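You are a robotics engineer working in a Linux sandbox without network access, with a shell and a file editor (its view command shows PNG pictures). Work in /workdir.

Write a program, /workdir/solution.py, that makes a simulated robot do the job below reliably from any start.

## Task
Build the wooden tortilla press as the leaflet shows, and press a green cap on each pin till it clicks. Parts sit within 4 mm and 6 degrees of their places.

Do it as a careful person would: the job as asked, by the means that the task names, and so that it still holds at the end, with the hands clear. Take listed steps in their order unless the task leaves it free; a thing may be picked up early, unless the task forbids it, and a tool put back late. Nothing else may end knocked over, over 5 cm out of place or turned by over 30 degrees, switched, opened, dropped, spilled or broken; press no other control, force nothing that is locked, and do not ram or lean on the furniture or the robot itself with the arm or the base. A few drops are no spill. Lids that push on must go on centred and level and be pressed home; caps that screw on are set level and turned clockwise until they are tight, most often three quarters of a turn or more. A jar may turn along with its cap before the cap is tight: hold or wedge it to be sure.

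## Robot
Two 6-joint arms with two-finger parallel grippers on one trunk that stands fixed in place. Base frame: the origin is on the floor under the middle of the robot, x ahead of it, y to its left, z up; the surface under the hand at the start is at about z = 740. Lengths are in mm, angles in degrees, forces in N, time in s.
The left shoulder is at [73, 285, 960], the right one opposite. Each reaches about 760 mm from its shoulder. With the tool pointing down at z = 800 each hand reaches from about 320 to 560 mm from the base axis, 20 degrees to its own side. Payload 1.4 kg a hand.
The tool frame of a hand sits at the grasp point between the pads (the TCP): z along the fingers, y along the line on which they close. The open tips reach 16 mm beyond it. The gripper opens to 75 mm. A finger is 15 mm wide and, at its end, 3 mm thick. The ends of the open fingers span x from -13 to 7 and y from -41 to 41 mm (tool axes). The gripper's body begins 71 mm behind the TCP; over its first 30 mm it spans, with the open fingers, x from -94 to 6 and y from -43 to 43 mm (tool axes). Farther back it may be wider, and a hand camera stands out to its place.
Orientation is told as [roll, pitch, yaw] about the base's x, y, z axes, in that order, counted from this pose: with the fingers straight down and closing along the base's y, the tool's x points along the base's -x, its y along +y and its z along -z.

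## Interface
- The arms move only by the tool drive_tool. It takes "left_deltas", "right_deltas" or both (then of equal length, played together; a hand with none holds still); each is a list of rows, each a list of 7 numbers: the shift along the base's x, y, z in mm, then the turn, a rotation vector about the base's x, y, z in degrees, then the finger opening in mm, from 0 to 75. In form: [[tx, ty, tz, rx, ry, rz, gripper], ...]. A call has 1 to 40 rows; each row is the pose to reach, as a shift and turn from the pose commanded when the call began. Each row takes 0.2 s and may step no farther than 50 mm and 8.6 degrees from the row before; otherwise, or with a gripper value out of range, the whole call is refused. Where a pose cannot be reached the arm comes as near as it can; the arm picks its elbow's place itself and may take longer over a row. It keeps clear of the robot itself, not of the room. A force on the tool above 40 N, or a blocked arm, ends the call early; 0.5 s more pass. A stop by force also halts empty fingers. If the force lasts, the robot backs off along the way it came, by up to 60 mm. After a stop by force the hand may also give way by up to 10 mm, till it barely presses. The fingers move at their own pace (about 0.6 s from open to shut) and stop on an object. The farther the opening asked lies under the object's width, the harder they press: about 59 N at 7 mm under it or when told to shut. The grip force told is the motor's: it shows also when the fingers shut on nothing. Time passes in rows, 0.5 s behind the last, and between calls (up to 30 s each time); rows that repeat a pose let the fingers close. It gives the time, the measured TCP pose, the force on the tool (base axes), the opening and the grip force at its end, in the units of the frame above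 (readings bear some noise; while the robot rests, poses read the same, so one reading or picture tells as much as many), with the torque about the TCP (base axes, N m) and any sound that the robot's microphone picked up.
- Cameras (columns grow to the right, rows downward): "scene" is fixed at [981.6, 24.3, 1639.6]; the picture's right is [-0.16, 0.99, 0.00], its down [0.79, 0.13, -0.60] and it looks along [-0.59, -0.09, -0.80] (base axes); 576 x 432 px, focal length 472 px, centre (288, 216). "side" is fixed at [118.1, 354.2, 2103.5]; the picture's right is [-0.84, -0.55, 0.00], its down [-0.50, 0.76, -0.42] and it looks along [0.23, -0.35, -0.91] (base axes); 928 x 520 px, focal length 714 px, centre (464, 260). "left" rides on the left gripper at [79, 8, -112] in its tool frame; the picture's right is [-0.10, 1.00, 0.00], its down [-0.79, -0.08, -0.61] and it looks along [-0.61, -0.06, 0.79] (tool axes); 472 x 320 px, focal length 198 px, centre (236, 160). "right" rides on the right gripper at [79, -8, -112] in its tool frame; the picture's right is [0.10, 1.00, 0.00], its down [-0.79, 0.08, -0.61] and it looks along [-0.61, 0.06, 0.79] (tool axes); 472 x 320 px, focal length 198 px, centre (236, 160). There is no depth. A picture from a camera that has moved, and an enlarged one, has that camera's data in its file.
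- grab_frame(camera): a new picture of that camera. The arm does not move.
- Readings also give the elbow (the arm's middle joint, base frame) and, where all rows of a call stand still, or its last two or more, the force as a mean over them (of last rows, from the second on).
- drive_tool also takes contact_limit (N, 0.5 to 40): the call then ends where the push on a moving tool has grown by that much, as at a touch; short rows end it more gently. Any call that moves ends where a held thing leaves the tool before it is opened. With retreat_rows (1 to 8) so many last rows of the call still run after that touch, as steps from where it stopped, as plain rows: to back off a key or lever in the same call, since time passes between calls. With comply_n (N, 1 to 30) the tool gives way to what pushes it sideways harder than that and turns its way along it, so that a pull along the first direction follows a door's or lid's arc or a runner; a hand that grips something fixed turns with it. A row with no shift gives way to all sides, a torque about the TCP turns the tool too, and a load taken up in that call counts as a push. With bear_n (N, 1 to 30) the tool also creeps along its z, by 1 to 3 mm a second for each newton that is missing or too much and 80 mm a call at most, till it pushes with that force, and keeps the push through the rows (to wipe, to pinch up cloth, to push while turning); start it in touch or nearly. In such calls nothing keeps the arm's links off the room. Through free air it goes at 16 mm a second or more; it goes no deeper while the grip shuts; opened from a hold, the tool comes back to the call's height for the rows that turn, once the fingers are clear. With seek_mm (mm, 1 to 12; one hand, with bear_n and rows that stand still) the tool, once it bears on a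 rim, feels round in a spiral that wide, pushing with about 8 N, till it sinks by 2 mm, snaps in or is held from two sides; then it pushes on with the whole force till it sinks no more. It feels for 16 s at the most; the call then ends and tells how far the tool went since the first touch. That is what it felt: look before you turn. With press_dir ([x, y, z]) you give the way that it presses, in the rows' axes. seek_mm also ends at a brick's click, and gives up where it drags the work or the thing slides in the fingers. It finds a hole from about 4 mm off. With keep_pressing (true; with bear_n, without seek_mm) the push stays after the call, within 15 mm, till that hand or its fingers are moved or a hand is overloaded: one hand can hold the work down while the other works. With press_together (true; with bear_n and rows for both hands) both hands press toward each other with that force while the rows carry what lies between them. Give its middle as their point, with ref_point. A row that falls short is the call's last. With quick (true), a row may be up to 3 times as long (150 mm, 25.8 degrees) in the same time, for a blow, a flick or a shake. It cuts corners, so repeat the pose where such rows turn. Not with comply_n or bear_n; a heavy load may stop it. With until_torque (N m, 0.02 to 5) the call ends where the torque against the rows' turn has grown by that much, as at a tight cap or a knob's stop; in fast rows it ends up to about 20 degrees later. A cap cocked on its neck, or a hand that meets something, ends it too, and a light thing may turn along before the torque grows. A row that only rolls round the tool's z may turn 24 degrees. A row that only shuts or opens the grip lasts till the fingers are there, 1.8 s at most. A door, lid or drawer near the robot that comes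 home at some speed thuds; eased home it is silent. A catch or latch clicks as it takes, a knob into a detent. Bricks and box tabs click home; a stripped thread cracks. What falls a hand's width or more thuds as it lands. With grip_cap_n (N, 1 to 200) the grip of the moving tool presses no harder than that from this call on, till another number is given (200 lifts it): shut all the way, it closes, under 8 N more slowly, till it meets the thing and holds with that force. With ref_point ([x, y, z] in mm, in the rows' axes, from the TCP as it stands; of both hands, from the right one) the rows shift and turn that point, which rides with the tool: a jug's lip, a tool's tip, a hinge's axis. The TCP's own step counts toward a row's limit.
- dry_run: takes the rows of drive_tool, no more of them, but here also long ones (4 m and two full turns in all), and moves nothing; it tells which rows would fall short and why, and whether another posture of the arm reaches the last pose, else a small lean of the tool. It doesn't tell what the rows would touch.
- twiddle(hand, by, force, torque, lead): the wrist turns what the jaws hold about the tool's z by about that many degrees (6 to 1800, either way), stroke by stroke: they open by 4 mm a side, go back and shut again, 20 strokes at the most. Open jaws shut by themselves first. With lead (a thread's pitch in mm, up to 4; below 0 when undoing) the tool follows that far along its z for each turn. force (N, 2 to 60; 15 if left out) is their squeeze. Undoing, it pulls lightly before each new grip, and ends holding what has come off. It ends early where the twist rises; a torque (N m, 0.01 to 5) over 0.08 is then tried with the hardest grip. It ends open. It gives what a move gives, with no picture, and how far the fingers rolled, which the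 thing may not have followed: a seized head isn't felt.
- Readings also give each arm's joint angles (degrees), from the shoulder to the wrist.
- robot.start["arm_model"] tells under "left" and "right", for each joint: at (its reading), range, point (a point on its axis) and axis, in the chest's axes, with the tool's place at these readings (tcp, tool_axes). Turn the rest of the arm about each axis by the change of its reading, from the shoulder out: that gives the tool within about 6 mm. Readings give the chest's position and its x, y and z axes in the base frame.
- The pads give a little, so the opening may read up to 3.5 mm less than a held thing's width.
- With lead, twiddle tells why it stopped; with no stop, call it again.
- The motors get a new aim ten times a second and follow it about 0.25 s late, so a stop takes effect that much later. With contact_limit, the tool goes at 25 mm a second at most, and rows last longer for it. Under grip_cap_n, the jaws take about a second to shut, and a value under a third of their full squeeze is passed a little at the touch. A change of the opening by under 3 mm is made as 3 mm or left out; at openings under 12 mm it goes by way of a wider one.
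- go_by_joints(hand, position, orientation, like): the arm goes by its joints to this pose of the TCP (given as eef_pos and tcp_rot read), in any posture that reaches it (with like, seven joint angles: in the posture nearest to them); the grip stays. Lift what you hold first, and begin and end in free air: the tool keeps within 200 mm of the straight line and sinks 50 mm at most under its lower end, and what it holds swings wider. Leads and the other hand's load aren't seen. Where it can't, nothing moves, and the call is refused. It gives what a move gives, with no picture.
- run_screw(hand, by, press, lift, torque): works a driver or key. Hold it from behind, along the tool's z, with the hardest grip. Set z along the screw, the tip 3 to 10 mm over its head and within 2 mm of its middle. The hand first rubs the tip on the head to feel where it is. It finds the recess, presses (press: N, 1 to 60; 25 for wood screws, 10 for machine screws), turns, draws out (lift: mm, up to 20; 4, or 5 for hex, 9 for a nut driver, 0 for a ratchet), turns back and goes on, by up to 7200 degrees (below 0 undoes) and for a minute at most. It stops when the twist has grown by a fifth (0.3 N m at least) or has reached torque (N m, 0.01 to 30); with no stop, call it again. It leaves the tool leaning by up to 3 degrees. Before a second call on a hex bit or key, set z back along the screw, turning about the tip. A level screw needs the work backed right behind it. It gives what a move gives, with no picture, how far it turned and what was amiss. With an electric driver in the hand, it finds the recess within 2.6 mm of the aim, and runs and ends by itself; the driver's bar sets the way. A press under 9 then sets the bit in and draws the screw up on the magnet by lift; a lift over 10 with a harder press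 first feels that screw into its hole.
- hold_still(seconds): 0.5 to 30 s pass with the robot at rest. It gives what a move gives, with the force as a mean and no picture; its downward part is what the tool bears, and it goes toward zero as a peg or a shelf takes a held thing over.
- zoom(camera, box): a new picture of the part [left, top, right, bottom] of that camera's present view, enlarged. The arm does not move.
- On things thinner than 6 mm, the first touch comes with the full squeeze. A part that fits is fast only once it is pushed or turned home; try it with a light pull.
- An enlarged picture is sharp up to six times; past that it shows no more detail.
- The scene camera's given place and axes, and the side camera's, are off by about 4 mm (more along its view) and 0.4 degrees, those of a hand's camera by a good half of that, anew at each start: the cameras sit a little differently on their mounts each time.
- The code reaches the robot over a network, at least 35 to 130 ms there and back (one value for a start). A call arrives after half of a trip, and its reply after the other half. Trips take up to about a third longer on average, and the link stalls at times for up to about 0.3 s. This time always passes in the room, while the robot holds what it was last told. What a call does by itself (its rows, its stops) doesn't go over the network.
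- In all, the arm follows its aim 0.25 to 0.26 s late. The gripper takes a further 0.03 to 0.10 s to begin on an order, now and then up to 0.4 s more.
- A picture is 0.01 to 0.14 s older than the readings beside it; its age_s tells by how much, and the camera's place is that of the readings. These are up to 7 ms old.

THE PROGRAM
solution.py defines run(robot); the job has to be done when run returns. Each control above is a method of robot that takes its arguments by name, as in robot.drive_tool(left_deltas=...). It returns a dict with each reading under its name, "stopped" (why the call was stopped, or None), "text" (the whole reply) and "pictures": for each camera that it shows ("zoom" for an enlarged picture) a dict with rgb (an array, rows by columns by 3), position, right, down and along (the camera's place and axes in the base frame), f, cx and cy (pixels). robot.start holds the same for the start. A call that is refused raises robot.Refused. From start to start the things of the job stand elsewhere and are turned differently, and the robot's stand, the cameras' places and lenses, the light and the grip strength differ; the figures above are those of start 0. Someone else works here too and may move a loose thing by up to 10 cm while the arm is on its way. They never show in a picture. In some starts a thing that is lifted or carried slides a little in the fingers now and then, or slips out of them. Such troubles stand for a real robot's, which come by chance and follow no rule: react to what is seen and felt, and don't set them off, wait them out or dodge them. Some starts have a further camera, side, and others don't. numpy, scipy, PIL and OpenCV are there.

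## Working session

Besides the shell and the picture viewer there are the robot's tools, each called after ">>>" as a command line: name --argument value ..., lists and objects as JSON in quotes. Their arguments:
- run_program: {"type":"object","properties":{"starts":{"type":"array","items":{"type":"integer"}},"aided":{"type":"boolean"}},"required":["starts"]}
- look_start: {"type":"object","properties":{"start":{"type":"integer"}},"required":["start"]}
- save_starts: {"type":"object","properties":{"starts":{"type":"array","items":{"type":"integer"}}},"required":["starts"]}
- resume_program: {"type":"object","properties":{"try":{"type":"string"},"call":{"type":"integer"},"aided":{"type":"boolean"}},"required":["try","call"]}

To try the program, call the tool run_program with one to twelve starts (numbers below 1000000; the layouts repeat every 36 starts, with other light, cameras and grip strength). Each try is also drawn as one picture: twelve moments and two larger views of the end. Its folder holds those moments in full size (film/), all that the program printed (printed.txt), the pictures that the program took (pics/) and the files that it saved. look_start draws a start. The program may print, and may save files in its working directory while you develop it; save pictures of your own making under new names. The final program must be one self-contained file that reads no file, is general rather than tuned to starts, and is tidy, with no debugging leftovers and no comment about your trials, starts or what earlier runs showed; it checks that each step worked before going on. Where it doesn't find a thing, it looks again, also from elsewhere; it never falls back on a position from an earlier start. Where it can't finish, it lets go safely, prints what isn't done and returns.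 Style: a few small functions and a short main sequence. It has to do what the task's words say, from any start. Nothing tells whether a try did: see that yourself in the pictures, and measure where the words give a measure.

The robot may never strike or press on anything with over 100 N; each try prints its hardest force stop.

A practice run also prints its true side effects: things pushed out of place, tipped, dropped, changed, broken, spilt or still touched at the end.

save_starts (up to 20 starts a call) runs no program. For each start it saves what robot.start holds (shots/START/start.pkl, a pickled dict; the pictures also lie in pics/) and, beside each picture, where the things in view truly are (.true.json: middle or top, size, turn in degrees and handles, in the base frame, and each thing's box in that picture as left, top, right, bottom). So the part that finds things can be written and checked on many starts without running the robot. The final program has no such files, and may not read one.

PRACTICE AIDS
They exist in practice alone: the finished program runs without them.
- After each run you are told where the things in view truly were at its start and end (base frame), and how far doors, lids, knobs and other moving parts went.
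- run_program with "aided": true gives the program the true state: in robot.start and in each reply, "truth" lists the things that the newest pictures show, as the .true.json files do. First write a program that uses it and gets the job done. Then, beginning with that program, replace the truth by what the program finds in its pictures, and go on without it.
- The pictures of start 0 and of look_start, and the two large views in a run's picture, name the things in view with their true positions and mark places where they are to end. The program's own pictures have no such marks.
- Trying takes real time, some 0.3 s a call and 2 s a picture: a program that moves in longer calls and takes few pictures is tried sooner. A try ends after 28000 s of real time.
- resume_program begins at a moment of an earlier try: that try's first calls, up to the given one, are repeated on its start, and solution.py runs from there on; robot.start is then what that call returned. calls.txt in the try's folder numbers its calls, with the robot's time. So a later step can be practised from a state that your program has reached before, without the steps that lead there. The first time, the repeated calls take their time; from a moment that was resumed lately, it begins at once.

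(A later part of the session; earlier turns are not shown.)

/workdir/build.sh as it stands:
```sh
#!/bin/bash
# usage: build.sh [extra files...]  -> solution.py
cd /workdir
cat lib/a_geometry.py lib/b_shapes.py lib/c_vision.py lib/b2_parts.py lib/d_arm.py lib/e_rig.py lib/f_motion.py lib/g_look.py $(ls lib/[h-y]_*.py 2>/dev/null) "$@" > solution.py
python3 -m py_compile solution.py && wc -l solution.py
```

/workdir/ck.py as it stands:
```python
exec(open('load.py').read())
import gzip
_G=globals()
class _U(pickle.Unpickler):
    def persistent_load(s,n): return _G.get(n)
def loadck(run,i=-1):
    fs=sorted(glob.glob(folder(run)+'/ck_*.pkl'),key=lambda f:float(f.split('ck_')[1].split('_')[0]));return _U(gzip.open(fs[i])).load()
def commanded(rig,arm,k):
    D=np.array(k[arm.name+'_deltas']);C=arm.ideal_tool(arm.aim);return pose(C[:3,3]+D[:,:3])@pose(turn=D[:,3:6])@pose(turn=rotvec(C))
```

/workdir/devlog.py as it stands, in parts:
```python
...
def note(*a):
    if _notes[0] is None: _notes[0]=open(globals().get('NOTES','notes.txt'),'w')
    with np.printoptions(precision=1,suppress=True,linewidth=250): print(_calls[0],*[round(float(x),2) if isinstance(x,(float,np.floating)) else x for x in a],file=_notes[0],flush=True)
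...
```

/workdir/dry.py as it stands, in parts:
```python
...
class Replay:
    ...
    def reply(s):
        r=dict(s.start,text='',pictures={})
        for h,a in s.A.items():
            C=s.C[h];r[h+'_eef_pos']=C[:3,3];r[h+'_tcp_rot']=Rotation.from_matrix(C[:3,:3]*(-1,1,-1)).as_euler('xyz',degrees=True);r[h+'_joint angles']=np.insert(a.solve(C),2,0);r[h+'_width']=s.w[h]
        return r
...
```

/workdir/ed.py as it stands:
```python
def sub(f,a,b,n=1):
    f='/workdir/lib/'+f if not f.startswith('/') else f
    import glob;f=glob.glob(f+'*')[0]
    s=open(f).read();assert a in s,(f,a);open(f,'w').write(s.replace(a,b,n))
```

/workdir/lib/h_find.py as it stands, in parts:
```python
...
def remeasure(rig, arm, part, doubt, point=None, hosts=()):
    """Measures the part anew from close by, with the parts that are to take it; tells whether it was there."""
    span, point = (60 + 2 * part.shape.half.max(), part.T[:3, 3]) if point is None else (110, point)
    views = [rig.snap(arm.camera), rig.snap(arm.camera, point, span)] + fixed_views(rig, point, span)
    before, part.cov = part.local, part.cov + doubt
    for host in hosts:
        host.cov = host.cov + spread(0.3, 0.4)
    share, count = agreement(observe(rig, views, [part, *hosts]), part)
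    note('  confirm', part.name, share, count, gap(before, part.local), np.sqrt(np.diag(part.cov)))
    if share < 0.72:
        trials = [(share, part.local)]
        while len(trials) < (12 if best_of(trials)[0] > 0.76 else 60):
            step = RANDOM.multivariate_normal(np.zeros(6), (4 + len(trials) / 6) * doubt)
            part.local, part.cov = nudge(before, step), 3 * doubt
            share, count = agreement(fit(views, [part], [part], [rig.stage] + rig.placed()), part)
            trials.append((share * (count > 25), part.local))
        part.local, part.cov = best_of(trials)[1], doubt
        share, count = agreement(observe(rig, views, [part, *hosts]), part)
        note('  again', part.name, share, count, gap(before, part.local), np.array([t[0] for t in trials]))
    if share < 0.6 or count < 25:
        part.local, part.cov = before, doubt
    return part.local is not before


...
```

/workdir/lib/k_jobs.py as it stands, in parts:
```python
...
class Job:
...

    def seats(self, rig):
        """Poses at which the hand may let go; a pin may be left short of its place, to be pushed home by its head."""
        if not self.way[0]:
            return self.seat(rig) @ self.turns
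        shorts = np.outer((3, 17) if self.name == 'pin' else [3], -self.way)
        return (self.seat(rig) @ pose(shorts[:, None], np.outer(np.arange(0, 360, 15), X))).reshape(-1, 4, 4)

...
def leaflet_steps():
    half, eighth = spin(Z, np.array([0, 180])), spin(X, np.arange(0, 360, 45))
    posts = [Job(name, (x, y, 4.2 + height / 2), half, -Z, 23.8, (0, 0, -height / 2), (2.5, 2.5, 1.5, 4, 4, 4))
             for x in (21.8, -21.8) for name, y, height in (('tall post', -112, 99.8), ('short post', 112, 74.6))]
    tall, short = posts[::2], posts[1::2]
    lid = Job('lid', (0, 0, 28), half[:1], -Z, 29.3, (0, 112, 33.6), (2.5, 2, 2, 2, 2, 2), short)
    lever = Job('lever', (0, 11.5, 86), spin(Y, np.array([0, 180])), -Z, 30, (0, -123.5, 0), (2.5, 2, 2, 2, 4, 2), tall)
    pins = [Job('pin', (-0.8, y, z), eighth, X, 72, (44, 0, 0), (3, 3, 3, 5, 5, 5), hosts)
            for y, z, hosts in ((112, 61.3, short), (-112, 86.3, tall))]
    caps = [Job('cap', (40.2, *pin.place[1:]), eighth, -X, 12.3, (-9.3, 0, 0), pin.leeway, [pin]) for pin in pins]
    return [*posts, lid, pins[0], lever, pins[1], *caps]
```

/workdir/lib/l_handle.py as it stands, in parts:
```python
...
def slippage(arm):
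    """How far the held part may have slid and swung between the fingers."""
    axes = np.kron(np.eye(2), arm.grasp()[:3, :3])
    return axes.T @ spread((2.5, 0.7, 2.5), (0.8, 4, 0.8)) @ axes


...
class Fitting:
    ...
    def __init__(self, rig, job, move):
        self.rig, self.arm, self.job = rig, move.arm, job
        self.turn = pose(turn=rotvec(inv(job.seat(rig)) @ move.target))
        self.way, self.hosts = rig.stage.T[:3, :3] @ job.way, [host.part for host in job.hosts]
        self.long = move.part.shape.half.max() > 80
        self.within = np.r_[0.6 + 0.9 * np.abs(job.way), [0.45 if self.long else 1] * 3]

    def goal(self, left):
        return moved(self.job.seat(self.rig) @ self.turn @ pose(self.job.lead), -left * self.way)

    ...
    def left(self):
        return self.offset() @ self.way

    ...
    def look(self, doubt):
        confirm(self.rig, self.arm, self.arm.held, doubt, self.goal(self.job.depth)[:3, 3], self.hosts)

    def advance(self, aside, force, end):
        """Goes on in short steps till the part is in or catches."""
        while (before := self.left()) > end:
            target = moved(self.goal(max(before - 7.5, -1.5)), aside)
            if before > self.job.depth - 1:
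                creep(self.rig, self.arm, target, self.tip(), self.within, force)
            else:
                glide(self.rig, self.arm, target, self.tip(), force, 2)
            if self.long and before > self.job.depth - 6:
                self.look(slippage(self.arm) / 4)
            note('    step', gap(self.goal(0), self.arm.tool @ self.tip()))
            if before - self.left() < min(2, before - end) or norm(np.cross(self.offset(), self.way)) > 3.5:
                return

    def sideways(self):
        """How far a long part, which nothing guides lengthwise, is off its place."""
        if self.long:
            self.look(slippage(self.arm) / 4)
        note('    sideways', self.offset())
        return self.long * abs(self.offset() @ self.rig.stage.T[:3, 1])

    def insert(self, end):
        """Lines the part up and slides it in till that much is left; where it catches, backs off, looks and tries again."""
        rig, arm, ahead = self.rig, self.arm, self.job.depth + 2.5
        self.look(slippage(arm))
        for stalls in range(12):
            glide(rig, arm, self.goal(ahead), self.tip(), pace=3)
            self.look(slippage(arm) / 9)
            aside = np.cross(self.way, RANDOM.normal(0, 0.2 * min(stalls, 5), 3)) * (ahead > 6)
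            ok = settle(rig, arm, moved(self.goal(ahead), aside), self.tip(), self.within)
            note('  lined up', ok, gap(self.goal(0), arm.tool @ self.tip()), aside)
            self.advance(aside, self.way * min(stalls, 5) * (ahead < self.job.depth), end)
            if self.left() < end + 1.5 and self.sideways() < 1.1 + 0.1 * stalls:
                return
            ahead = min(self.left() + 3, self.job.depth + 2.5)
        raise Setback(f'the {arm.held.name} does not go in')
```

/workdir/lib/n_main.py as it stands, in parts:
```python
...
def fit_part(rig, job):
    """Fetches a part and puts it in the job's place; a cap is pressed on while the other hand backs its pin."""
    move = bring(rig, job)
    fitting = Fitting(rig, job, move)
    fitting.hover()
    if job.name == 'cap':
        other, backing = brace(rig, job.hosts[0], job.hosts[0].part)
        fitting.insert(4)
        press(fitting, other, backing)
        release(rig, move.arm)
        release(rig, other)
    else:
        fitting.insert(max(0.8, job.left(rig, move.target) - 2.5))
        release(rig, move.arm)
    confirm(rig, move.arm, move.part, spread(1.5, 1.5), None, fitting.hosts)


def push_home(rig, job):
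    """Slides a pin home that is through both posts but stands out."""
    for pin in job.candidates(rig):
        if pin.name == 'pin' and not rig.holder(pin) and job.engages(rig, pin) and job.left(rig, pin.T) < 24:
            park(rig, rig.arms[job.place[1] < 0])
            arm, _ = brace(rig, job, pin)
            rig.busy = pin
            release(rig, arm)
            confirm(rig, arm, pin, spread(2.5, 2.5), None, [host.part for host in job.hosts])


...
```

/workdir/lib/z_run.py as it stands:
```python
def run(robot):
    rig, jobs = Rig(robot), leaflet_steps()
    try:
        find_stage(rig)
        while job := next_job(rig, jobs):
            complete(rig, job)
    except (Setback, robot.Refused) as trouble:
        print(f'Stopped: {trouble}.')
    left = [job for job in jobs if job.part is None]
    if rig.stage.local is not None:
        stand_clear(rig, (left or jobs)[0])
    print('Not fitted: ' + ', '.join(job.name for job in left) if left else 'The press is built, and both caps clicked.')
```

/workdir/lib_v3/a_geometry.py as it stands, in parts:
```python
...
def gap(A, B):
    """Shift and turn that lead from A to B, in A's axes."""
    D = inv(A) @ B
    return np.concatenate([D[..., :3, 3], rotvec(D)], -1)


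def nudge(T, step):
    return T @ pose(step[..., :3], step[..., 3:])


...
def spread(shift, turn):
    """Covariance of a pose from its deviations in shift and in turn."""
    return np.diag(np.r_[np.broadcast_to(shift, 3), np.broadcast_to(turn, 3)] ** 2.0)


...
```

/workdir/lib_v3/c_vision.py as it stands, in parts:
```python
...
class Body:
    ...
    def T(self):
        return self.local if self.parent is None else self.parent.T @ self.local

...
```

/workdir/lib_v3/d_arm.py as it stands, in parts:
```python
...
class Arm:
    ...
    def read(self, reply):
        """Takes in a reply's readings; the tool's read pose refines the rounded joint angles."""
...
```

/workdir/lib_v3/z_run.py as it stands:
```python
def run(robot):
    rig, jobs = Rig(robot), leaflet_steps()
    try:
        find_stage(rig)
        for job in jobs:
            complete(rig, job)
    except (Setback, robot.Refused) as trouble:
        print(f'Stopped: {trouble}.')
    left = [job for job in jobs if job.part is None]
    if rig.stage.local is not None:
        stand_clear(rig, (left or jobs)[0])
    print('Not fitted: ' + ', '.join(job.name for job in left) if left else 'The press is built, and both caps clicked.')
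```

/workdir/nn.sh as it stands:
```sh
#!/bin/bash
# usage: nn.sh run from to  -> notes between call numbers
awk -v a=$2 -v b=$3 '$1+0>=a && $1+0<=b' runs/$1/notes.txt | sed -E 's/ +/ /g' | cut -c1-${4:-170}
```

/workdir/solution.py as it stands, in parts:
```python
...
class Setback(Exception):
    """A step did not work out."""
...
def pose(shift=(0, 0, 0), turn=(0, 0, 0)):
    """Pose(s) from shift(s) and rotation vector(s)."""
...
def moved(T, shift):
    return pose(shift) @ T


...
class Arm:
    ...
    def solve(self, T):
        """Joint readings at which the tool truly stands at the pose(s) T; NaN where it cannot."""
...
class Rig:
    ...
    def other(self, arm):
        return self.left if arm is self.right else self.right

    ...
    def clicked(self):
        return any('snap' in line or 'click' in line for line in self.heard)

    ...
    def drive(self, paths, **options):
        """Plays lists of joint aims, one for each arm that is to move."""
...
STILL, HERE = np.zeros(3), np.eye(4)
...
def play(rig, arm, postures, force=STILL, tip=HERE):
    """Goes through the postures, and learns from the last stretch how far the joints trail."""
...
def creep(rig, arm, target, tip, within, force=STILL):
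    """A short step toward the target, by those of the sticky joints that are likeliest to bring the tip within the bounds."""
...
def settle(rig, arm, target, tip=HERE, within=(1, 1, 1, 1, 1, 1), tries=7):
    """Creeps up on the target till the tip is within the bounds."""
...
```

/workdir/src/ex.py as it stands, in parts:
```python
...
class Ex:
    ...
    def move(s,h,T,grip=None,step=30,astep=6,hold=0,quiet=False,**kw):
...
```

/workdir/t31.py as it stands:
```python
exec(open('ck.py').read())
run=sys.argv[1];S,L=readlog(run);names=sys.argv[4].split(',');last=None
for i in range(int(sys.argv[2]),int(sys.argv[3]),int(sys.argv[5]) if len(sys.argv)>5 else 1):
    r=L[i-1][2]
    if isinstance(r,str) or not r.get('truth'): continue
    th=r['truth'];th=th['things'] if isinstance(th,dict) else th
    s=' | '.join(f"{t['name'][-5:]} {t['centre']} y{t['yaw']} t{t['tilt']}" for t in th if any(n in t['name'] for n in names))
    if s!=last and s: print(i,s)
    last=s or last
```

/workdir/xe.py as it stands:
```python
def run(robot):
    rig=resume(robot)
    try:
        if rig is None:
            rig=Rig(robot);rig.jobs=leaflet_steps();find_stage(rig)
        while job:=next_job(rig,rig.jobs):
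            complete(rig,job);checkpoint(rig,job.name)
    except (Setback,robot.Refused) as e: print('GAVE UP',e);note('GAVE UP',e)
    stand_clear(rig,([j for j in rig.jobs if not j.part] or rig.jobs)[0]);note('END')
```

```bash
cd /workdir && ./nn.sh 029_start89 654 891 130 | grep -v confirm | head -70; python3 t31.py 029_start89 690 840 'pin,cap' 6 | cut -c1-250 | head -20
```

```text
654 CHECKPOINT cap 799.3
654 JOB cap (40.2, -112, 86.3) 0
654 plan cap 12.94 0 [(0, 1, 9), (106, 1, 9), (106, 1, 11), (5, 1, 11)] 76
664 arrive [-0.6 0.3 -0.6 0. -0.4 -0.4]
665 width 19.4
669 plan cap 10.28 0 [(0, 1, 224), (106, 1, 224), (106, 1, 11), (5, 1, 11)] 16
680 plan cap 6.96 0 [(0, 1, 11), (5, 1, 11)] 6
687 arrive [-0.5 -0.1 0.2 0.3 0. 0.4]
688 width 19.4
691 plan cap 6.34 0 [(0, 1, 224), (5, 1, 224)] 2
692 brace left 2.92 [ 0.9 -0.1 -0.3] [ 0. 0.9 -0.4] [ 51.8 49.6 96.5 -30.9 131.8 39.9]
701 width 20.0 [ 0.3 -0.5 -0.6 0.2 0. -1.2]
716 lined up False [15.3 0.4 -0.6 0.8 1.6 0.1] [ 0. 0. -0.]
717 step [12.2 -3. 0.4 -0.3 -1.2 1.1]
718 step [11.6 -3.8 0.2 -0.2 -1.2 1. ]
726 lined up True [13.8 0.6 0.2 -0.9 0.1 0.2] [-0. -0. 0.6]
727 step [12.2 0. 0.6 -0.9 0.4 0.4]
734 lined up True [13.7 0. 0.2 0.5 0.2 0.7] [-0. -0.3 0.3]
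735 step [12.3 -0.1 0.3 0.5 0.6 1.1]
746 lined up False [14.3 -0. 0.8 -1.1 0.1 -0.6] [-0. -0.2 0. ]
747 step [12.5 -0.8 1.1 -1.2 0.6 0.2]
756 lined up True [13.9 0.2 -0.3 -0.2 0.3 -0.2] [0. 0.1 0.6]
757 step [12.2 -0.6 -0.6 -0.3 0.6 0.6]
768 lined up False [14.8 -1.1 1.9 1.4 0.3 0.6] [-0. -1.8 0.2]
769 step [11.2 -1.7 1.4 1.4 1.1 0.6]
770 step [11.2 -2.5 3.9 -0.4 -1.4 1.4]
781 lined up False [14.4 1.2 0.8 -0.9 -1.3 -0.6] [0. 0.1 1.4]
782 step [13.5 0.1 1.2 -1.1 -1.1 0.6]
793 lined up False [16.5 0.1 -0. -1. 1.5 0.4] [-0. -0. -0.3]
794 step [11.6 -1.4 -0.2 -1.1 2.5 0. ]
795 step [11.6 -1.6 0.3 -1.1 2.5 0.5]
806 lined up False [14.2 2.4 -0.7 2.3 -1.5 0.3] [0. 1. 2.1]
807 step [12.1 1.2 2.2 -0.1 -1.6 1.1]
808 step [11.6 0.4 1.6 -0.2 -1.5 1.3]
818 lined up True [13.3 0.7 0.2 -0.5 -0.3 0.6] [0. 0.2 1. ]
819 step [13. 0.5 0.5 -0.5 -0.2 0.7]
824 lined up True [15.2 0.4 1.3 -0.2 0.6 -0.7] [-0. -0.9 0.5]
825 step [12.7 0.2 0. -0.3 1.2 0.3]
826 step [12.4 -0.6 1.4 -0.2 1.3 1.3]
837 lined up False [16.1 -2. -1.7 0.3 1.2 -0.2] [ 0. 0.1 -1.8]
838 step [12.3 -2.4 -2. 0.6 2. 0.5]
839 step [12.7 -1.5 0.3 -0.4 -1.7 1.7]
839 SETBACK the cap does not go in
839 JOB cap (40.2, -112, 86.3) 1
847 plan cap 6.3 0 [(0, 1, 224), (5, 1, 224)] 2
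848 brace left 2.68 [ 1. -0.1 -0.2] [ 0. 0.9 -0.4] [ 53. 53.4 97.6 -43.5 136.2 37.1]
855 width 20.2 [ 0.9 -0.7 0.5 0.3 0.4 0.3]
870 lined up False [15.8 0.4 -0.5 1.1 1.5 -0.1] [ 0. 0. -0.]
871 step [12.1 -0.8 -0.6 0.9 2.2 0.4]
872 step [ 9.8 -0.5 0.3 1.3 2.8 0.4]
873 step [ 2.4 0.2 1. 0.3 0. -0.3]
873 sideways [-2.4 0.8 -0.7]
874 push 4.0 [ 0.5 -0.5 -0.2 0.4 0.3 -0.7] [1.7, -1.5, -0.4] [-5.7, 1.6, -0.2] False
875 push 6.0 [-0.2 -0.2 -0.3 0.5 0.5 -0.9] [7.1, 0.4, -0.3] [-8.3, 2.3, 1.1] False
876 push 8.0 [-0.8 0. -1. 0.9 0.4 -0.5] [12.8, -0.1, 0.6] [-9.3, 0.8, 0.5] False
877 push 10.0 [-1.6 -0.1 -0.8 0.9 0.5 -0.5] [10.1, 0.0, -0.5] [-9.0, 0.0, 1.0] False
878 push 12.0 [-1.6 -0.1 -0.8 0.9 0.4 -0.4] [13.1, -0.7, -0.4] [-10.4, 1.8, 1.3] False
879 TEXT ['heard: snap']
879 push 14.0 [-2.1 0.2 -0.9 0.9 0.5 -0.4] [12.7, -0.9, 1.6] [-7.6, 0.7, 0.0] True
880 push 6 [-1.2 0.2 -0.6 0.7 0.3 0. ] [1.0, -0.5, -0.2] [-2.4, 2.1, 1.2] True
890 miss cap [-1.8 -0.1 0.1 0. 1.8 0.6]
891 CHECKPOINT cap 1082.9
690 e pin [541.0, -107.0, 838.0] y-90.0 t90 | e pin [541.0, 117.0, 812.0] y-87.0 t90 | n cap [377.0, -361.0, 807.0] y-32.0 t90 | n cap [583.0, 118.0, 813.0] y-89.0 t90
696 e pin [541.0, -107.0, 838.0] y-90.0 t90 | e pin [541.0, 117.0, 812.0] y-87.0 t90 | n cap [606.0, -110.0, 838.0] y-90.0 t89 | n cap [583.0, 118.0, 813.0] y-89.0 t90
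702 e pin [543.0, -107.0, 838.0] y-91.0 t89 | e pin [541.0, 117.0, 812.0] y-87.0 t90 | n cap [606.0, -110.0, 837.0] y-90.0 t89 | n cap [583.0, 118.0, 813.0] y-89.0 t90
708 e pin [543.0, -107.0, 838.0] y-91.0 t89 | e pin [541.0, 117.0, 812.0] y-87.0 t90 | n cap [600.0, -109.0, 834.0] y-91.0 t90 | n cap [583.0, 118.0, 813.0] y-89.0 t90
714 e pin [544.0, -108.0, 838.0] y-91.0 t89 | e pin [541.0, 117.0, 812.0] y-87.0 t90 | n cap [601.0, -107.0, 839.0] y-87.0 t88 | n cap [583.0, 118.0, 813.0] y-89.0 t90
720 e pin [544.0, -108.0, 839.0] y-91.0 t89 | e pin [541.0, 117.0, 812.0] y-87.0 t90 | n cap [600.0, -109.0, 839.0] y-87.0 t88 | n cap [583.0, 118.0, 813.0] y-89.0 t90
726 e pin [544.0, -108.0, 839.0] y-91.0 t89 | e pin [541.0, 117.0, 812.0] y-87.0 t90 | n cap [599.0, -107.0, 838.0] y-87.0 t88 | n cap [583.0, 118.0, 813.0] y-89.0 t90
732 e pin [544.0, -109.0, 839.0] y-91.0 t89 | e pin [541.0, 117.0, 812.0] y-87.0 t90 | n cap [601.0, -108.0, 839.0] y-87.0 t87 | n cap [583.0, 118.0, 813.0] y-89.0 t90
738 e pin [544.0, -109.0, 839.0] y-91.0 t89 | e pin [541.0, 117.0, 812.0] y-87.0 t90 | n cap [601.0, -110.0, 840.0] y-87.0 t87 | n cap [583.0, 118.0, 813.0] y-89.0 t90
744 e pin [544.0, -109.0, 839.0] y-91.0 t89 | e pin [541.0, 117.0, 812.0] y-87.0 t90 | n cap [600.0, -110.0, 836.0] y-88.0 t88 | n cap [583.0, 118.0, 813.0] y-89.0 t90
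750 e pin [544.0, -110.0, 839.0] y-91.0 t89 | e pin [541.0, 117.0, 812.0] y-87.0 t90 | n cap [599.0, -108.0, 837.0] y-88.0 t88 | n cap [583.0, 118.0, 813.0] y-89.0 t90
756 e pin [544.0, -110.0, 839.0] y-91.0 t89 | e pin [541.0, 117.0, 812.0] y-87.0 t90 | n cap [599.0, -109.0, 835.0] y-88.0 t88 | n cap [583.0, 118.0, 813.0] y-89.0 t90
762 e pin [544.0, -110.0, 839.0] y-91.0 t89 | e pin [541.0, 117.0, 812.0] y-87.0 t90 | n cap [601.0, -113.0, 835.0] y-87.0 t87 | n cap [583.0, 118.0, 813.0] y-89.0 t90
768 e pin [544.0, -110.0, 839.0] y-91.0 t89 | e pin [541.0, 117.0, 812.0] y-87.0 t90 | n cap [601.0, -114.0, 837.0] y-85.0 t87 | n cap [583.0, 118.0, 813.0] y-89.0 t90
774 e pin [544.0, -110.0, 839.0] y-91.0 t89 | e pin [541.0, 117.0, 812.0] y-87.0 t90 | n cap [602.0, -114.0, 839.0] y-87.0 t87 | n cap [583.0, 118.0, 813.0] y-89.0 t90
780 e pin [544.0, -110.0, 839.0] y-91.0 t89 | e pin [541.0, 117.0, 812.0] y-87.0 t90 | n cap [599.0, -110.0, 835.0] y-88.0 t88 | n cap [583.0, 118.0, 813.0] y-89.0 t90
786 e pin [544.0, -110.0, 839.0] y-91.0 t89 | e pin [541.0, 117.0, 812.0] y-87.0 t90 | n cap [599.0, -109.0, 835.0] y-88.0 t88 | n cap [583.0, 118.0, 813.0] y-89.0 t90
792 e pin [544.0, -110.0, 839.0] y-91.0 t89 | e pin [541.0, 117.0, 812.0] y-87.0 t90 | n cap [604.0, -110.0, 834.0] y-85.0 t86 | n cap [583.0, 118.0, 813.0] y-89.0 t90
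798 e pin [544.0, -110.0, 839.0] y-91.0 t89 | e pin [541.0, 117.0, 812.0] y-87.0 t90 | n cap [598.0, -109.0, 830.0] y-88.0 t87 | n cap [583.0, 118.0, 812.0] y-89.0 t90
804 e pin [544.0, -110.0, 839.0] y-91.0 t89 | e pin [541.0, 117.0, 812.0] y-87.0 t90 | n cap [599.0, -110.0, 837.0] y-87.0 t87 | n cap [583.0, 118.0, 812.0] y-89.0 t90
```

```bash
cd /workdir && cat > t32.py <<'E'
import re,sys,glob,collections
st=collections.defaultdict(list)
for f in sorted(sum([glob.glob(f'runs/{p}*/notes.txt') for p in sys.argv[1:]],[])):
    job=None;n=0;out=[]
    for l in open(f):
        if ' JOB ' in l: 
            job=re.search(r'JOB ([a-z ]+)',l)[1].strip()
        if 'lined up' in l: n+=1
        if 'CHECKPOINT' in l or 'DONE' in l: st[job].append(n);out.append(n);n=0
    print(f.split('/')[1],out,'setbacks',open(f).read().count('SETBACK'))
E
python3 t32.py 028 029
```

```text
028_start47 [1] setbacks 0
029_start111 [1, 2, 2, 1, 6, 1, 1, 1, 1, 1] setbacks 0
029_start73 [1, 2, 1, 5, 2, 6, 6, 1, 1, 2] setbacks 0
029_start74 [1, 2, 1, 1, 7, 1, 4, 1, 1, 1] setbacks 0
029_start76 [1, 1, 1, 1, 3, 1, 3, 1, 1, 1] setbacks 1
029_start79 [1, 6, 2, 2, 5, 1, 2, 1, 1, 1] setbacks 2
029_start80 [2, 1, 1, 1, 45, 1, 6, 2, 1, 1] setbacks 4
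029_start82 [1, 2, 1, 1, 2, 1, 2, 2, 1, 1] setbacks 0
029_start84 [1, 2, 1, 1, 1, 1, 2, 2, 1, 1] setbacks 0
029_start85 [1, 1, 1, 1, 10, 2, 13, 1, 1, 5] setbacks 4
029_start86 [1, 6, 2, 2, 1, 1, 4, 1, 1, 1] setbacks 0
029_start87 [4, 2, 7, 1, 3, 1, 4, 1, 1, 6] setbacks 0
029_start89 [1, 1, 4, 6, 3, 1, 2, 1, 2, 13] setbacks 2
```

```bash
cd /workdir && cp -r lib lib_v4 && cat > /tmp/e1.py <<'E'
import sys; sys.path.insert(0,'/workdir')
from ed import sub
sub('k_j','''    def seats(self, rig):''','''    def supports(self, rig):
        """The parts that take this one, thought back into their seats to be measured afresh; a pin may slide and roll."""
        for host in self.hosts:
            seat, slack = host.seat(rig), np.abs(host.way) * X
            host.part.local = nudge(seat, gap(seat, host.part.T) * np.r_[slack, slack])
            host.part.cov = spread(0.5 + 0.3 * slack[0] * (3 * X + Y), 0.7 + 2 * slack)
        return [host.part for host in self.hosts]

    def seats(self, rig):''')
sub('k_j','(0, 112, 33.6), (2.5, 2, 2, 2, 2, 2)','(0, 112, 33.6), (2.5, 2.2, 2.2, 2, 2, 2)')
sub('k_j','(0, -123.5, 0), (2.5, 2, 2, 2, 4, 2)','(0, -123.5, 0), (2.5, 2.2, 2.2, 2, 4, 2)')
sub('h_f','''    for host in hosts:
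        host.cov = host.cov + spread(0.3, 0.4)
''','')
sub('l_h','''        self.way, self.hosts = rig.stage.T[:3, :3] @ job.way, [host.part for host in job.hosts]
        self.long = move.part.shape.half.max() > 80
''','''        self.way, self.long = rig.stage.T[:3, :3] @ job.way, move.part.shape.half.max() > 80
''')
sub('l_h','self.goal(self.job.depth)[:3, 3], self.hosts)','self.goal(self.job.depth)[:3, 3], self.job.supports(self.rig))')
sub('l_h','max(before - 7.5, -1.5)','max(before - 7.5, -0.5 if self.long else -1.5)')
sub('l_h','''        rig, arm, ahead = self.rig, self.arm, self.job.depth + 2.5
        self.look(slippage(arm))
        for stalls in range(12):
''','''        rig, arm, left = self.rig, self.arm, self.job.depth
        self.look(slippage(arm))
        for stalls in range(12):
            ahead = np.clip(left, 0, self.job.depth) + (4 if self.long else 2.7)
''')
sub('l_h','''            self.advance(aside, self.way * min(stalls, 5) * (ahead < self.job.depth), end)
            if self.left() < end + 1.5 and self.sideways() < 1.1 + 0.1 * stalls:
                return
            ahead = min(self.left() + 3, self.job.depth + 2.5)
''','''            self.advance(aside, self.way * min(stalls, 5) * (ahead < self.job.depth and not self.long), end)
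            if (left := self.left()) < end + 1.5 and self.sideways() < 1.3 + 0.08 * stalls:
                return
''')
sub('l_h','* (ahead > 6)','* (left > 3.5)')
sub('n_m','None, fitting.hosts)','None, job.supports(rig))')
sub('n_m','None, [host.part for host in job.hosts])','None, job.supports(rig))')
E
python3 /tmp/e1.py && grep -n "hosts" lib/*.py | cut -c1-160 && ./build.sh xe.py devlog.py
```

```text
lib/h_find.py:170:def remeasure(rig, arm, part, doubt, point=None, hosts=()):
lib/h_find.py:175:    share, count = agreement(observe(rig, views, [part, *hosts]), part)
lib/h_find.py:185:        share, count = agreement(observe(rig, views, [part, *hosts]), part)
lib/k_jobs.py:13:    hosts: tuple = ()  # the jobs whose parts take this one
lib/k_jobs.py:17:        shifts = [carry(host.part.T - rig.stage.T @ pose(host.place), host.part.shape.hole)[0] for host in self.hosts]
lib/k_jobs.py:22:        for host in self.hosts:
lib/k_jobs.py:26:        return [host.part for host in self.hosts]
lib/k_jobs.py:78:    pins = [Job('pin', (-0.8, y, z), eighth, X, 72, (44, 0, 0), (3, 3, 3, 5, 5, 5), hosts)
lib/k_jobs.py:79:            for y, z, hosts in ((112, 61.3, short), (-112, 86.3, tall))]
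lib/n_main.py:9:        other, backing = brace(rig, job.hosts[0], job.hosts[0].part)
1829 solution.py
```

```bash
cd /workdir && cat > /tmp/e1.py <<'E'
import sys; sys.path.insert(0,'/workdir')
from ed import sub
sub('k_j','''        """The parts that take this one, thought back into their seats to be measured afresh; a pin may slide and roll."""
''','''        """The parts that take this one, taken to be nearer their seats till measured anew; a pin may slide and roll."""
''')
sub('k_j','gap(seat, host.part.T) * np.r_[slack, slack])','gap(seat, host.part.T) * (1 + np.r_[slack, slack]) / 2)')
sub('k_j','spread(0.5 + 0.3 * slack[0] * (3 * X + Y), 0.7 + 2 * slack)','spread(0.55 + 0.6 * slack, 0.7 + 2 * slack)')
E
python3 /tmp/e1.py && ./build.sh xe.py devlog.py; grep -n CHECKPOINT runs/029_start89/notes.txt | tail -3; ls runs/029_start89 | head -30
```

```text
1829 solution.py
250:565 CHECKPOINT pin 678.1
290:654 CHECKPOINT cap 799.3
376:891 CHECKPOINT cap 1082.9
calls.txt
ck_1082.9_454.3_573.4.pkl
ck_125.7_295.2_535.6.pkl
ck_178.6_508.1_292.4.pkl
ck_245.0_296.1_497.1.pkl
ck_400.4_519.4_291.1.pkl
ck_501.2_546.6_290.1.pkl
ck_556.9_291.8_465.2.pkl
ck_620.3_545.3_296.1.pkl
ck_678.1_294.5_463.6.pkl
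ck_799.3_577.3_447.3.pkl
film
film.png
log.pkl
notes.txt
pics
printed.txt
solution.py
```

>>> resume_program --try "029_start80" --call 211 --aided true

```text
start 80: the program ran to its end; ended at 958 s after 516 calls; force stops 0; side effects: none; picture: runs/030_start80/film.png
truly, at the start (base frame, mm): short post middle [475.0, -434.0, 789.0], turned 21.0 degrees; short post middle [396.0, -213.0, 789.0], turned 28.0 degrees; tall post middle [562.0, -462.0, 790.0], turned 3.0 degrees; tall post middle [418.0, -441.0, 802.0], turned -21.0 degrees; press lid middle [538.0, 251.0, 775.0], turned -109.0 degrees; press lever middle [317.0, 171.0, 764.0], turned -78.0 degrees; hinge pin middle [435.0, -255.0, 762.0], turned -90.0 degrees; hinge pin middle [435.0, -325.0, 762.0], turned -90.0 degrees; pin cap middle [336.0, -255.0, 762.0], turned -90.0 degrees; pin cap middle [336.0, -325.0, 762.0], turned -90.0 degrees; tortilla press work board middle [427.0, -45.0, 753.0], turned -90.0 degrees; press bed middle [492.0, -45.0, 766.0], turned -90.0 degrees; folded teal t-shirt middle [413.0, -618.0, 771.0], turned -89.0 degrees; folded white t-shirt middle [411.0, -615.0, 750.0], turned -91.0 degrees
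truly, at the end (base frame, mm): short post middle [471.0, 67.0, 793.0], turned 90.0 degrees; short post middle [515.0, 67.0, 794.0], turned 91.0 degrees; tall post middle [473.0, -158.0, 806.0], turned 90.0 degrees; tall post middle [516.0, -158.0, 806.0], turned 90.0 degrees; press lid middle [495.0, -22.0, 803.0], turned -89.0 degrees; press lever middle [495.0, -36.0, 838.0], turned -90.0 degrees; hinge pin middle [494.0, -159.0, 838.0], turned -90.0 degrees; hinge pin middle [492.0, 66.0, 812.0], turned -89.0 degrees; pin cap middle [533.0, 67.0, 813.0], turned -90.0 degrees; pin cap middle [536.0, -159.0, 838.0], turned -90.0 degrees; folded teal t-shirt middle [413.0, -618.0, 771.0], turned -89.0 degrees; folded white t-shirt middle [411.0, -615.0, 750.0], turned -91.0 degrees
lid: stopped in row 8 (left hand): the held thing left the tool; the commanded pose is now the measured one
```

```bash
cd /workdir; python3 t32.py 030; ./nn.sh 030_start80 211 900 110 | grep -v confirm | head -70
```

```text
030_start80 [3, 1, 1, 8, 1, 2] setbacks 1
211 JOB lid (0, 0, 28) 0
211 plan lid 7.49 0 [(0, 0, 50), (11, 0, 50), (11, 1, 44), (1, 1, 44)] 4
218 arrive [-0. -1. -1.2 0.5 -0.3 0.8]
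219 width 28.1
220 STOPPED stopped in row 8 (left hand): the held thing left the tool; the commanded pose is now the measured
221 SETBACK stopped in row 8 (left hand): the held thing left the tool; the commanded pose is now the measured
221 JOB lid (0, 0, 28) 1
230 lid [0. 0.2 0.3 0.8 0.8 0. 0.6 0.8 0. 0. 0.8 0.8 0.6 0.2 0.6 0.8 0. 0. 0. ] 0.0
230 plan lid 7.85 0 [(0, 0, 52), (31, 0, 52), (31, 1, 43), (1, 1, 43)] 6
236 arrive [-0.7 -0.8 -0.5 0.3 -0.3 0.1]
237 width 28.1
241 plan lid 6.7 0 [(0, 0, 54), (31, 0, 54), (31, 1, 43), (1, 1, 43)] 8
254 plan lid 3.62 0 [(0, 1, 43), (1, 1, 43)] 4
259 again lid 0.71 578 [ 1.6 0.8 1.3 1.2 0.1 -1.5] [0.7 0.7 0.8 0.5 0.8 0.8 0.7 0.8 0.6 0.3 0.7 0.7]
263 arrive [-0.5 -0.5 -0.2 0.4 0.2 0. ]
264 width 28.1
268 plan lid 3.18 0 [(0, 1, 54), (1, 1, 54)] 2
277 lined up True [-0.2 0.5 32.4 0. 0.3 0.1] [ 0. -0. 0.]
281 step [ 1.4 1.1 28.4 0.2 -0.3 0.5]
285 step [ 0.9 -1.4 19.9 -0.1 0.4 0.3]
286 step [ 1.5 -0.9 15.4 0.1 -0.2 0.2]
287 step [ 1.3 -1.4 7.9 0.2 -0.2 0. ]
288 step [ 0.8 -1.3 0.9 0.1 -0.1 0. ]
289 step [ 1.3 -1.4 1.1 0.1 -0.1 -0.1]
292 sideways [-0.8 1.5 -0.8]
303 lined up False [ 0.3 -1.1 5.1 0.3 -0.2 -0.4] [-0. 0. 0.]
304 step [ 0.1 -1.9 -0.3 -0.1 0.2 -0.2]
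307 sideways [-0.8 1.8 -0.6]
317 lined up True [ 0.6 -0.2 4.7 -0.1 -0.3 -0.1] [ 0. -0. 0.]
318 step [ 2.3 -0.5 1.2 0. -0.4 -0.1]
319 step [ 2.1 -0.7 1.2 0. -0.4 -0.1]
322 sideways [-1.2 0.6 -1. ]
329 miss lid [ 1.6 -1. -0.8 -0.3 0.2 0.3]
330 CHECKPOINT lid 424.5
330 JOB pin (-0.8, 112, 61.3) 0
330 plan pin 5.04 0 [(0, 1, 5), (2, 1, 5)] 60
330 plan pin 4.88 0 [(0, 1, 5), (2, 1, 5)] 52
339 arrive [-0.9 -0.1 0.9 0.2 0.4 -0.1]
340 width 19.1
345 plan pin 3.78 0 [(0, 1, 112), (2, 1, 112)] 2
362 lined up False [-74.9 -1.2 -0. -0.4 1.4 0.4] [-0. 0. 0.]
363 step [-65. -2.3 2.3 0.1 0.3 0.5]
364 step [-55.5 -2.5 1.7 0. 0. -0.3]
365 step [-46.2 -1.7 0.8 0.1 0.3 -0.2]
366 step [-37. -2.2 1.1 0.1 0.3 -0.1]
367 step [-28.1 -1.3 1. -0.1 0.2 -0.1]
368 step [-18.8 -1.6 1. -0.2 0. 0.1]
369 step [-11. -2.1 0.7 -0.4 0.4 0. ]
370 step [-1.4 -1.6 0.9 -0.2 0.2 0.1]
371 step [ 0.8 -1.9 0.5 -0.3 0.2 -0.2]
371 sideways [-0.8 2. -0. ]
378 miss pin [-1.1 -0.6 -1. 0. -0.9 -0.7]
379 CHECKPOINT pin 486.1
379 JOB lever (0, 11.5, 86) 0
379 plan lever 3.86 0 [(0, 1, 96), (2, 1, 96)] 2
384 arrive [ 1.2 0.1 -1.2 0.7 0.2 -0.4]
385 width 27.7
388 plan lever 3.41 0 [(0, 1, 108), (2, 1, 108)] 2
403 lined up False [ -0.3 0.1 -31.9 -0. 0.1 0.6] [ 0. -0. 0.]
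407 step [ -0. 0.3 -26. 0. 0.8 -0.1]
411 step [ -0.5 -2.3 -16.5 0.1 0.2 0.1]
412 step [ 0.6 -2.3 -8. 0.1 0.2 0.1]
413 step [-0.3 -1.9 -1.1 0. 0.1 0.1]
414 step [-1.2 -1. -0.7 -0.2 -0.2 0.1]
417 sideways [-0.7 0.3 0.6]
423 miss lever [ 1.4 -0.9 0.1 -0. -1.5 -0.2]
424 CHECKPOINT lever 534.5
424 JOB pin (-0.8, -112, 86.3) 0
424 plan pin 4.99 0 [(0, 1, 5), (24, 1, 5)] 60
433 arrive [-0.8 -0.5 0. 0.3 0.5 -0.1]
```

```bash
cd /workdir && ./nn.sh 030_start80 433 900 110 | grep -v -E "confirm|push" | head -70
```

```text
433 arrive [-0.8 -0.5 0. 0.3 0.5 -0.1]
434 width 19.1
439 plan pin 3.75 0 [(0, 1, 112), (24, 1, 112)] 2
453 lined up True [-74.2 -0.4 0.3 -0.3 -0. 0.2] [-0. 0. 0.]
454 step [-65.6 -2.5 -1. -0.5 -0.9 0.2]
455 step [-56.2 -2.9 -0.2 -0.2 -0.2 -0.4]
456 step [-46.7 -2.3 -1. -0.2 0.1 0.1]
457 step [-38.5 -2.7 -1.3 -0.3 0.2 0.3]
458 step [-29.1 -1.9 -0.9 0. 0.1 -0.2]
459 step [-25.1 -2.5 -2.3 -0.8 0.8 0.7]
460 step [-23.9 -2.5 -2.2 -0.9 1.1 0.5]
471 lined up False [-27.7 -1.5 -1.9 -0.4 0.3 0.4] [-0. -0.2 -0.2]
472 step [-26. -1.9 -2.2 -0.7 1. 0.7]
483 lined up False [-28.7 -0.6 -1.6 0.3 0.2 -0.2] [ 0. 0.2 -0.7]
484 step [-25.4 -1.7 -1.8 -0.6 0.8 0.4]
485 step [-24.1 -1.5 -2.4 -0.8 1. 0.5]
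496 lined up False [-26.7 -1.6 -1.1 -0.2 -0.1 -0.2] [-0. -1.4 0.1]
497 step [-23.9 -1.8 -1.1 -0.7 0.7 0.5]
498 step [-23.5 -1.5 -2.2 -0.9 0.9 0.8]
509 lined up False [-26.7 -1. -1.7 -0.2 0.2 0.4] [-0. -0.5 -0.5]
510 step [-24.2 -2.2 -1.8 -0.7 0.8 0.4]
511 step [-23.3 -1.9 -1.8 -0.9 0.9 0.6]
516 lined up True [-27.3 -2. -1.1 -0.1 0.1 0.2] [-0. -2.1 -0.5]
517 step [-23.8 -3. -0.2 -0.4 0.3 0.6]
518 step [-22.9 -3.4 -1.1 -0.6 0.7 0.5]
529 lined up False [-26.1 -0.8 0.4 0.2 -0.3 0.5] [0. 0.4 0.7]
530 step [-8.5 -2.8 3.6 1.1 -1.5 -1.2]
537 lined up True [-10.1 -1.1 1.7 -0.8 -0.5 -0.6] [-0. -0.3 1.7]
538 step [ 3.6 -2.7 4.8 0.1 -1. -0.4]
538 sideways [-3.6 1.4 -5.3]
545 again pin 0.81 220 [-6.5 2.5 -3.9 -0.8 0.3 0.3] [0.5 0.4 0.4 0.8 0.8 0.3 0.8 0.8 0.5 0.4 0.5 0.5]
545 miss pin [-3.6 -0.2 -0.7 -0. -0.4 0.3]
546 brace left 2.69 [ 0.9 0.1 -0.3] [-0. 1. 0.2] [ 62.4 60.8 67.6 6.3 148.6 28.9]
557 width 20.5 [-0.7 -0.2 0.2 0.3 0.3 1.1]
565 miss pin [-0.1 -0.4 -0.9 -0. -0.3 0.2]
566 CHECKPOINT pin 706.4
566 JOB cap (40.2, 112, 61.3) 0
566 plan cap 11.11 0 [(0, 1, 11), (275, 1, 11), (275, 0, 11), (21, 0, 11)] 26
566 plan cap 11.12 0 [(0, 1, 11), (276, 1, 11), (276, 0, 11), (21, 0, 11)] 40
573 arrive [-0.1 0.7 -0.8 0.2 0.3 -0.5]
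574 width 19.5
578 plan cap 10.43 0 [(0, 1, 224), (275, 1, 224), (275, 0, 11), (21, 0, 11)] 7
591 plan cap 6.87 0 [(0, 0, 11), (21, 0, 11)] 2
599 arrive [ 0.2 1. -0.7 -0.2 0.2 0.2]
600 width 19.5
604 plan cap 6.4 0 [(0, 0, 224), (21, 0, 224)] 2
605 brace right 3.13 [ 0.9 0.3 -0.4] [0. 0.8 0.6] [ 49.7 41. 120.7 -45.6 119.7 52. ]
619 width 20.8 [ 0.4 0.5 -1.1 0.4 0.3 -0.9]
632 lined up True [14.2 0.5 -0.5 -0.3 0.2 0.2] [ 0. 0. -0.]
633 step [ 8.9 1. -0.5 -0.6 1.4 0.2]
634 step [ 2.1 0.8 -0.3 -0. -0.2 0.1]
634 sideways [-2.1 -0.1 0.8]
640 TEXT ['heard: snap']
651 miss cap [ 0.5 -0.1 -0.9 -0. 0.1 0.7]
652 CHECKPOINT cap 833.1
652 JOB cap (40.2, -112, 86.3) 0
652 plan cap 6.61 0 [(0, 1, 11), (5, 1, 11)] 2
660 arrive [-0.5 0.9 0.1 0.4 0.3 -0.4]
661 width 19.5
665 plan cap 6.09 0 [(0, 1, 224), (5, 1, 224)] 2
666 brace left 3.31 [ 0.9 -0.2 -0.5] [-0. 0.9 -0.4] [ 55.8 47.6 91.8 -13. 124.5 54.8]
676 width 20.1 [ 0.5 -1.4 -0.6 0.8 0.3 -0.4]
684 again cap 0.72 243 [ 0.9 0.1 -1. -0.8 0.1 -0.1] [0.7 0.6 0.7 0.7 0.5 0.7 0.5 0.7 0.7 0.7 0.7 0.6 0.7 0.7 0
691 lined up False [16.2 1.4 1.4 -2.1 0.9 -0.6] [ 0. 0. -0.]
692 step [12.9 1.3 2.5 -2.4 1.7 -0.7]
693 step [13. -0.4 4.9 -1.1 -1.4 1. ]
704 lined up False [14.5 0.3 0. -0.9 0.9 -0.4] [ 0. 0.3 -0.1]
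705 step [ 9.1 -0.5 0.7 -1. 2.1 -0.3]
706 step [ 4.2 -0.5 0.9 -0.1 0.1 -0.4]
707 step [ 2.1 0.9 0.7 -0.1 -0.3 0.2]
```

```bash
cd /workdir && cat > /tmp/e1.py <<'E'
import sys; sys.path.insert(0,'/workdir')
from ed import sub
sub('l_h',"            ok = settle(rig, arm, moved(self.goal(ahead)","            settle(rig, arm, moved(self.goal(ahead)")
sub('l_h',"note('  lined up', ok, gap","note('  lined up', gap")
sub('m_c',"        reply = rig.drive({hand","        rig.drive({hand")
sub('m_c',", reply[arm.name + '_force'], reply[other.name + '_force'], rig.clicked())",", rig.clicked())")
sub('f_m','''def settle(rig, arm, target, tip=HERE, within=(1, 1, 1, 1, 1, 1), tries=7):
    """Creeps up on the target till the tip is within the bounds."""
    for _ in range(tries):
        if (np.abs(gap(arm.tool @ tip, target)) < within).all():
            return True
        creep(rig, arm, target, tip, within)
    return False
''','''def settle(rig, arm, target, tip, within):
    """Creeps up on the target till the tip is within the bounds."""
    for _ in range(7):
        if (np.abs(gap(arm.tool @ tip, target)) >= within).any():
            creep(rig, arm, target, tip, within)
''')
sub('f_m','    reply = rig.drive({arm: aims_for','    rig.drive({arm: aims_for')
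sub('f_m','''> 2)
    return reply
''','''> 2)
''')
sub('f_m','    return play(rig, arm, arm.solve(nudge','    play(rig, arm, arm.solve(nudge')
sub('e_r','''                raise Setback(reply['stopped'] or 'a move fell short')
        return reply
''','''                raise Setback(reply['stopped'] or 'a move fell short')
''')
sub('l_h','tool, within=(1.5, 1.2','tool, HERE, (1.5, 1.2')
sub('m_c','pose(-18 * Z), within=(','pose(-18 * Z), HERE, (')
sub('m_c','holds[k], within=(','holds[k], HERE, (')
E
python3 /tmp/e1.py; grep -n "settle(\|= glide\|= play\|= rig.drive\|return glide\|return play" lib/*.py | cut -c1-170
cat > final.sh <<'E'
#!/bin/bash
# the final program: the library without its notes
cd /workdir && ./build.sh lib/z_run.py >/dev/null && grep -v "note(" solution.py > /tmp/s.py && cp /tmp/s.py solution.py && python3 -m py_compile solution.py && wc -l solution.py && (python3 -m pyflakes solution.py 2>/dev/null; awk 'length>130' solution.py | wc -l)
E
chmod +x final.sh; ./final.sh; cp solution.py final_v1.py; ./build.sh xe.py devlog.py
```

```text
lib/f_motion.py:116:def settle(rig, arm, target, tip, within):
lib/l_handle.py:17:    settle(rig, arm, tool, HERE, (1.5, 1.2, 1.2, 1.5, 1.5, 1.5))
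lib/l_handle.py:47:    settle(rig, arm, moved(target, 3 * Z), arm.grasp(), (3, 3, 3, 1, 1, 1))
lib/l_handle.py:61:    settle(rig, arm, moved(hole, 3 * Z), PINCH, [1.5] * 6)
lib/l_handle.py:144:            settle(rig, arm, moved(self.goal(ahead), aside), self.tip(), self.within)
lib/m_cap.py:21:    settle(rig, arm, pin.T @ holds[k] @ pose(-18 * Z), HERE, (1.5, 1.5, 2, 2, 2, 2))
lib/m_cap.py:23:    settle(rig, arm, pin.T @ holds[k], HERE, (1.5, 1, 1.5, 2, 2, 2))
1759 solution.py
5
1825 solution.py
```

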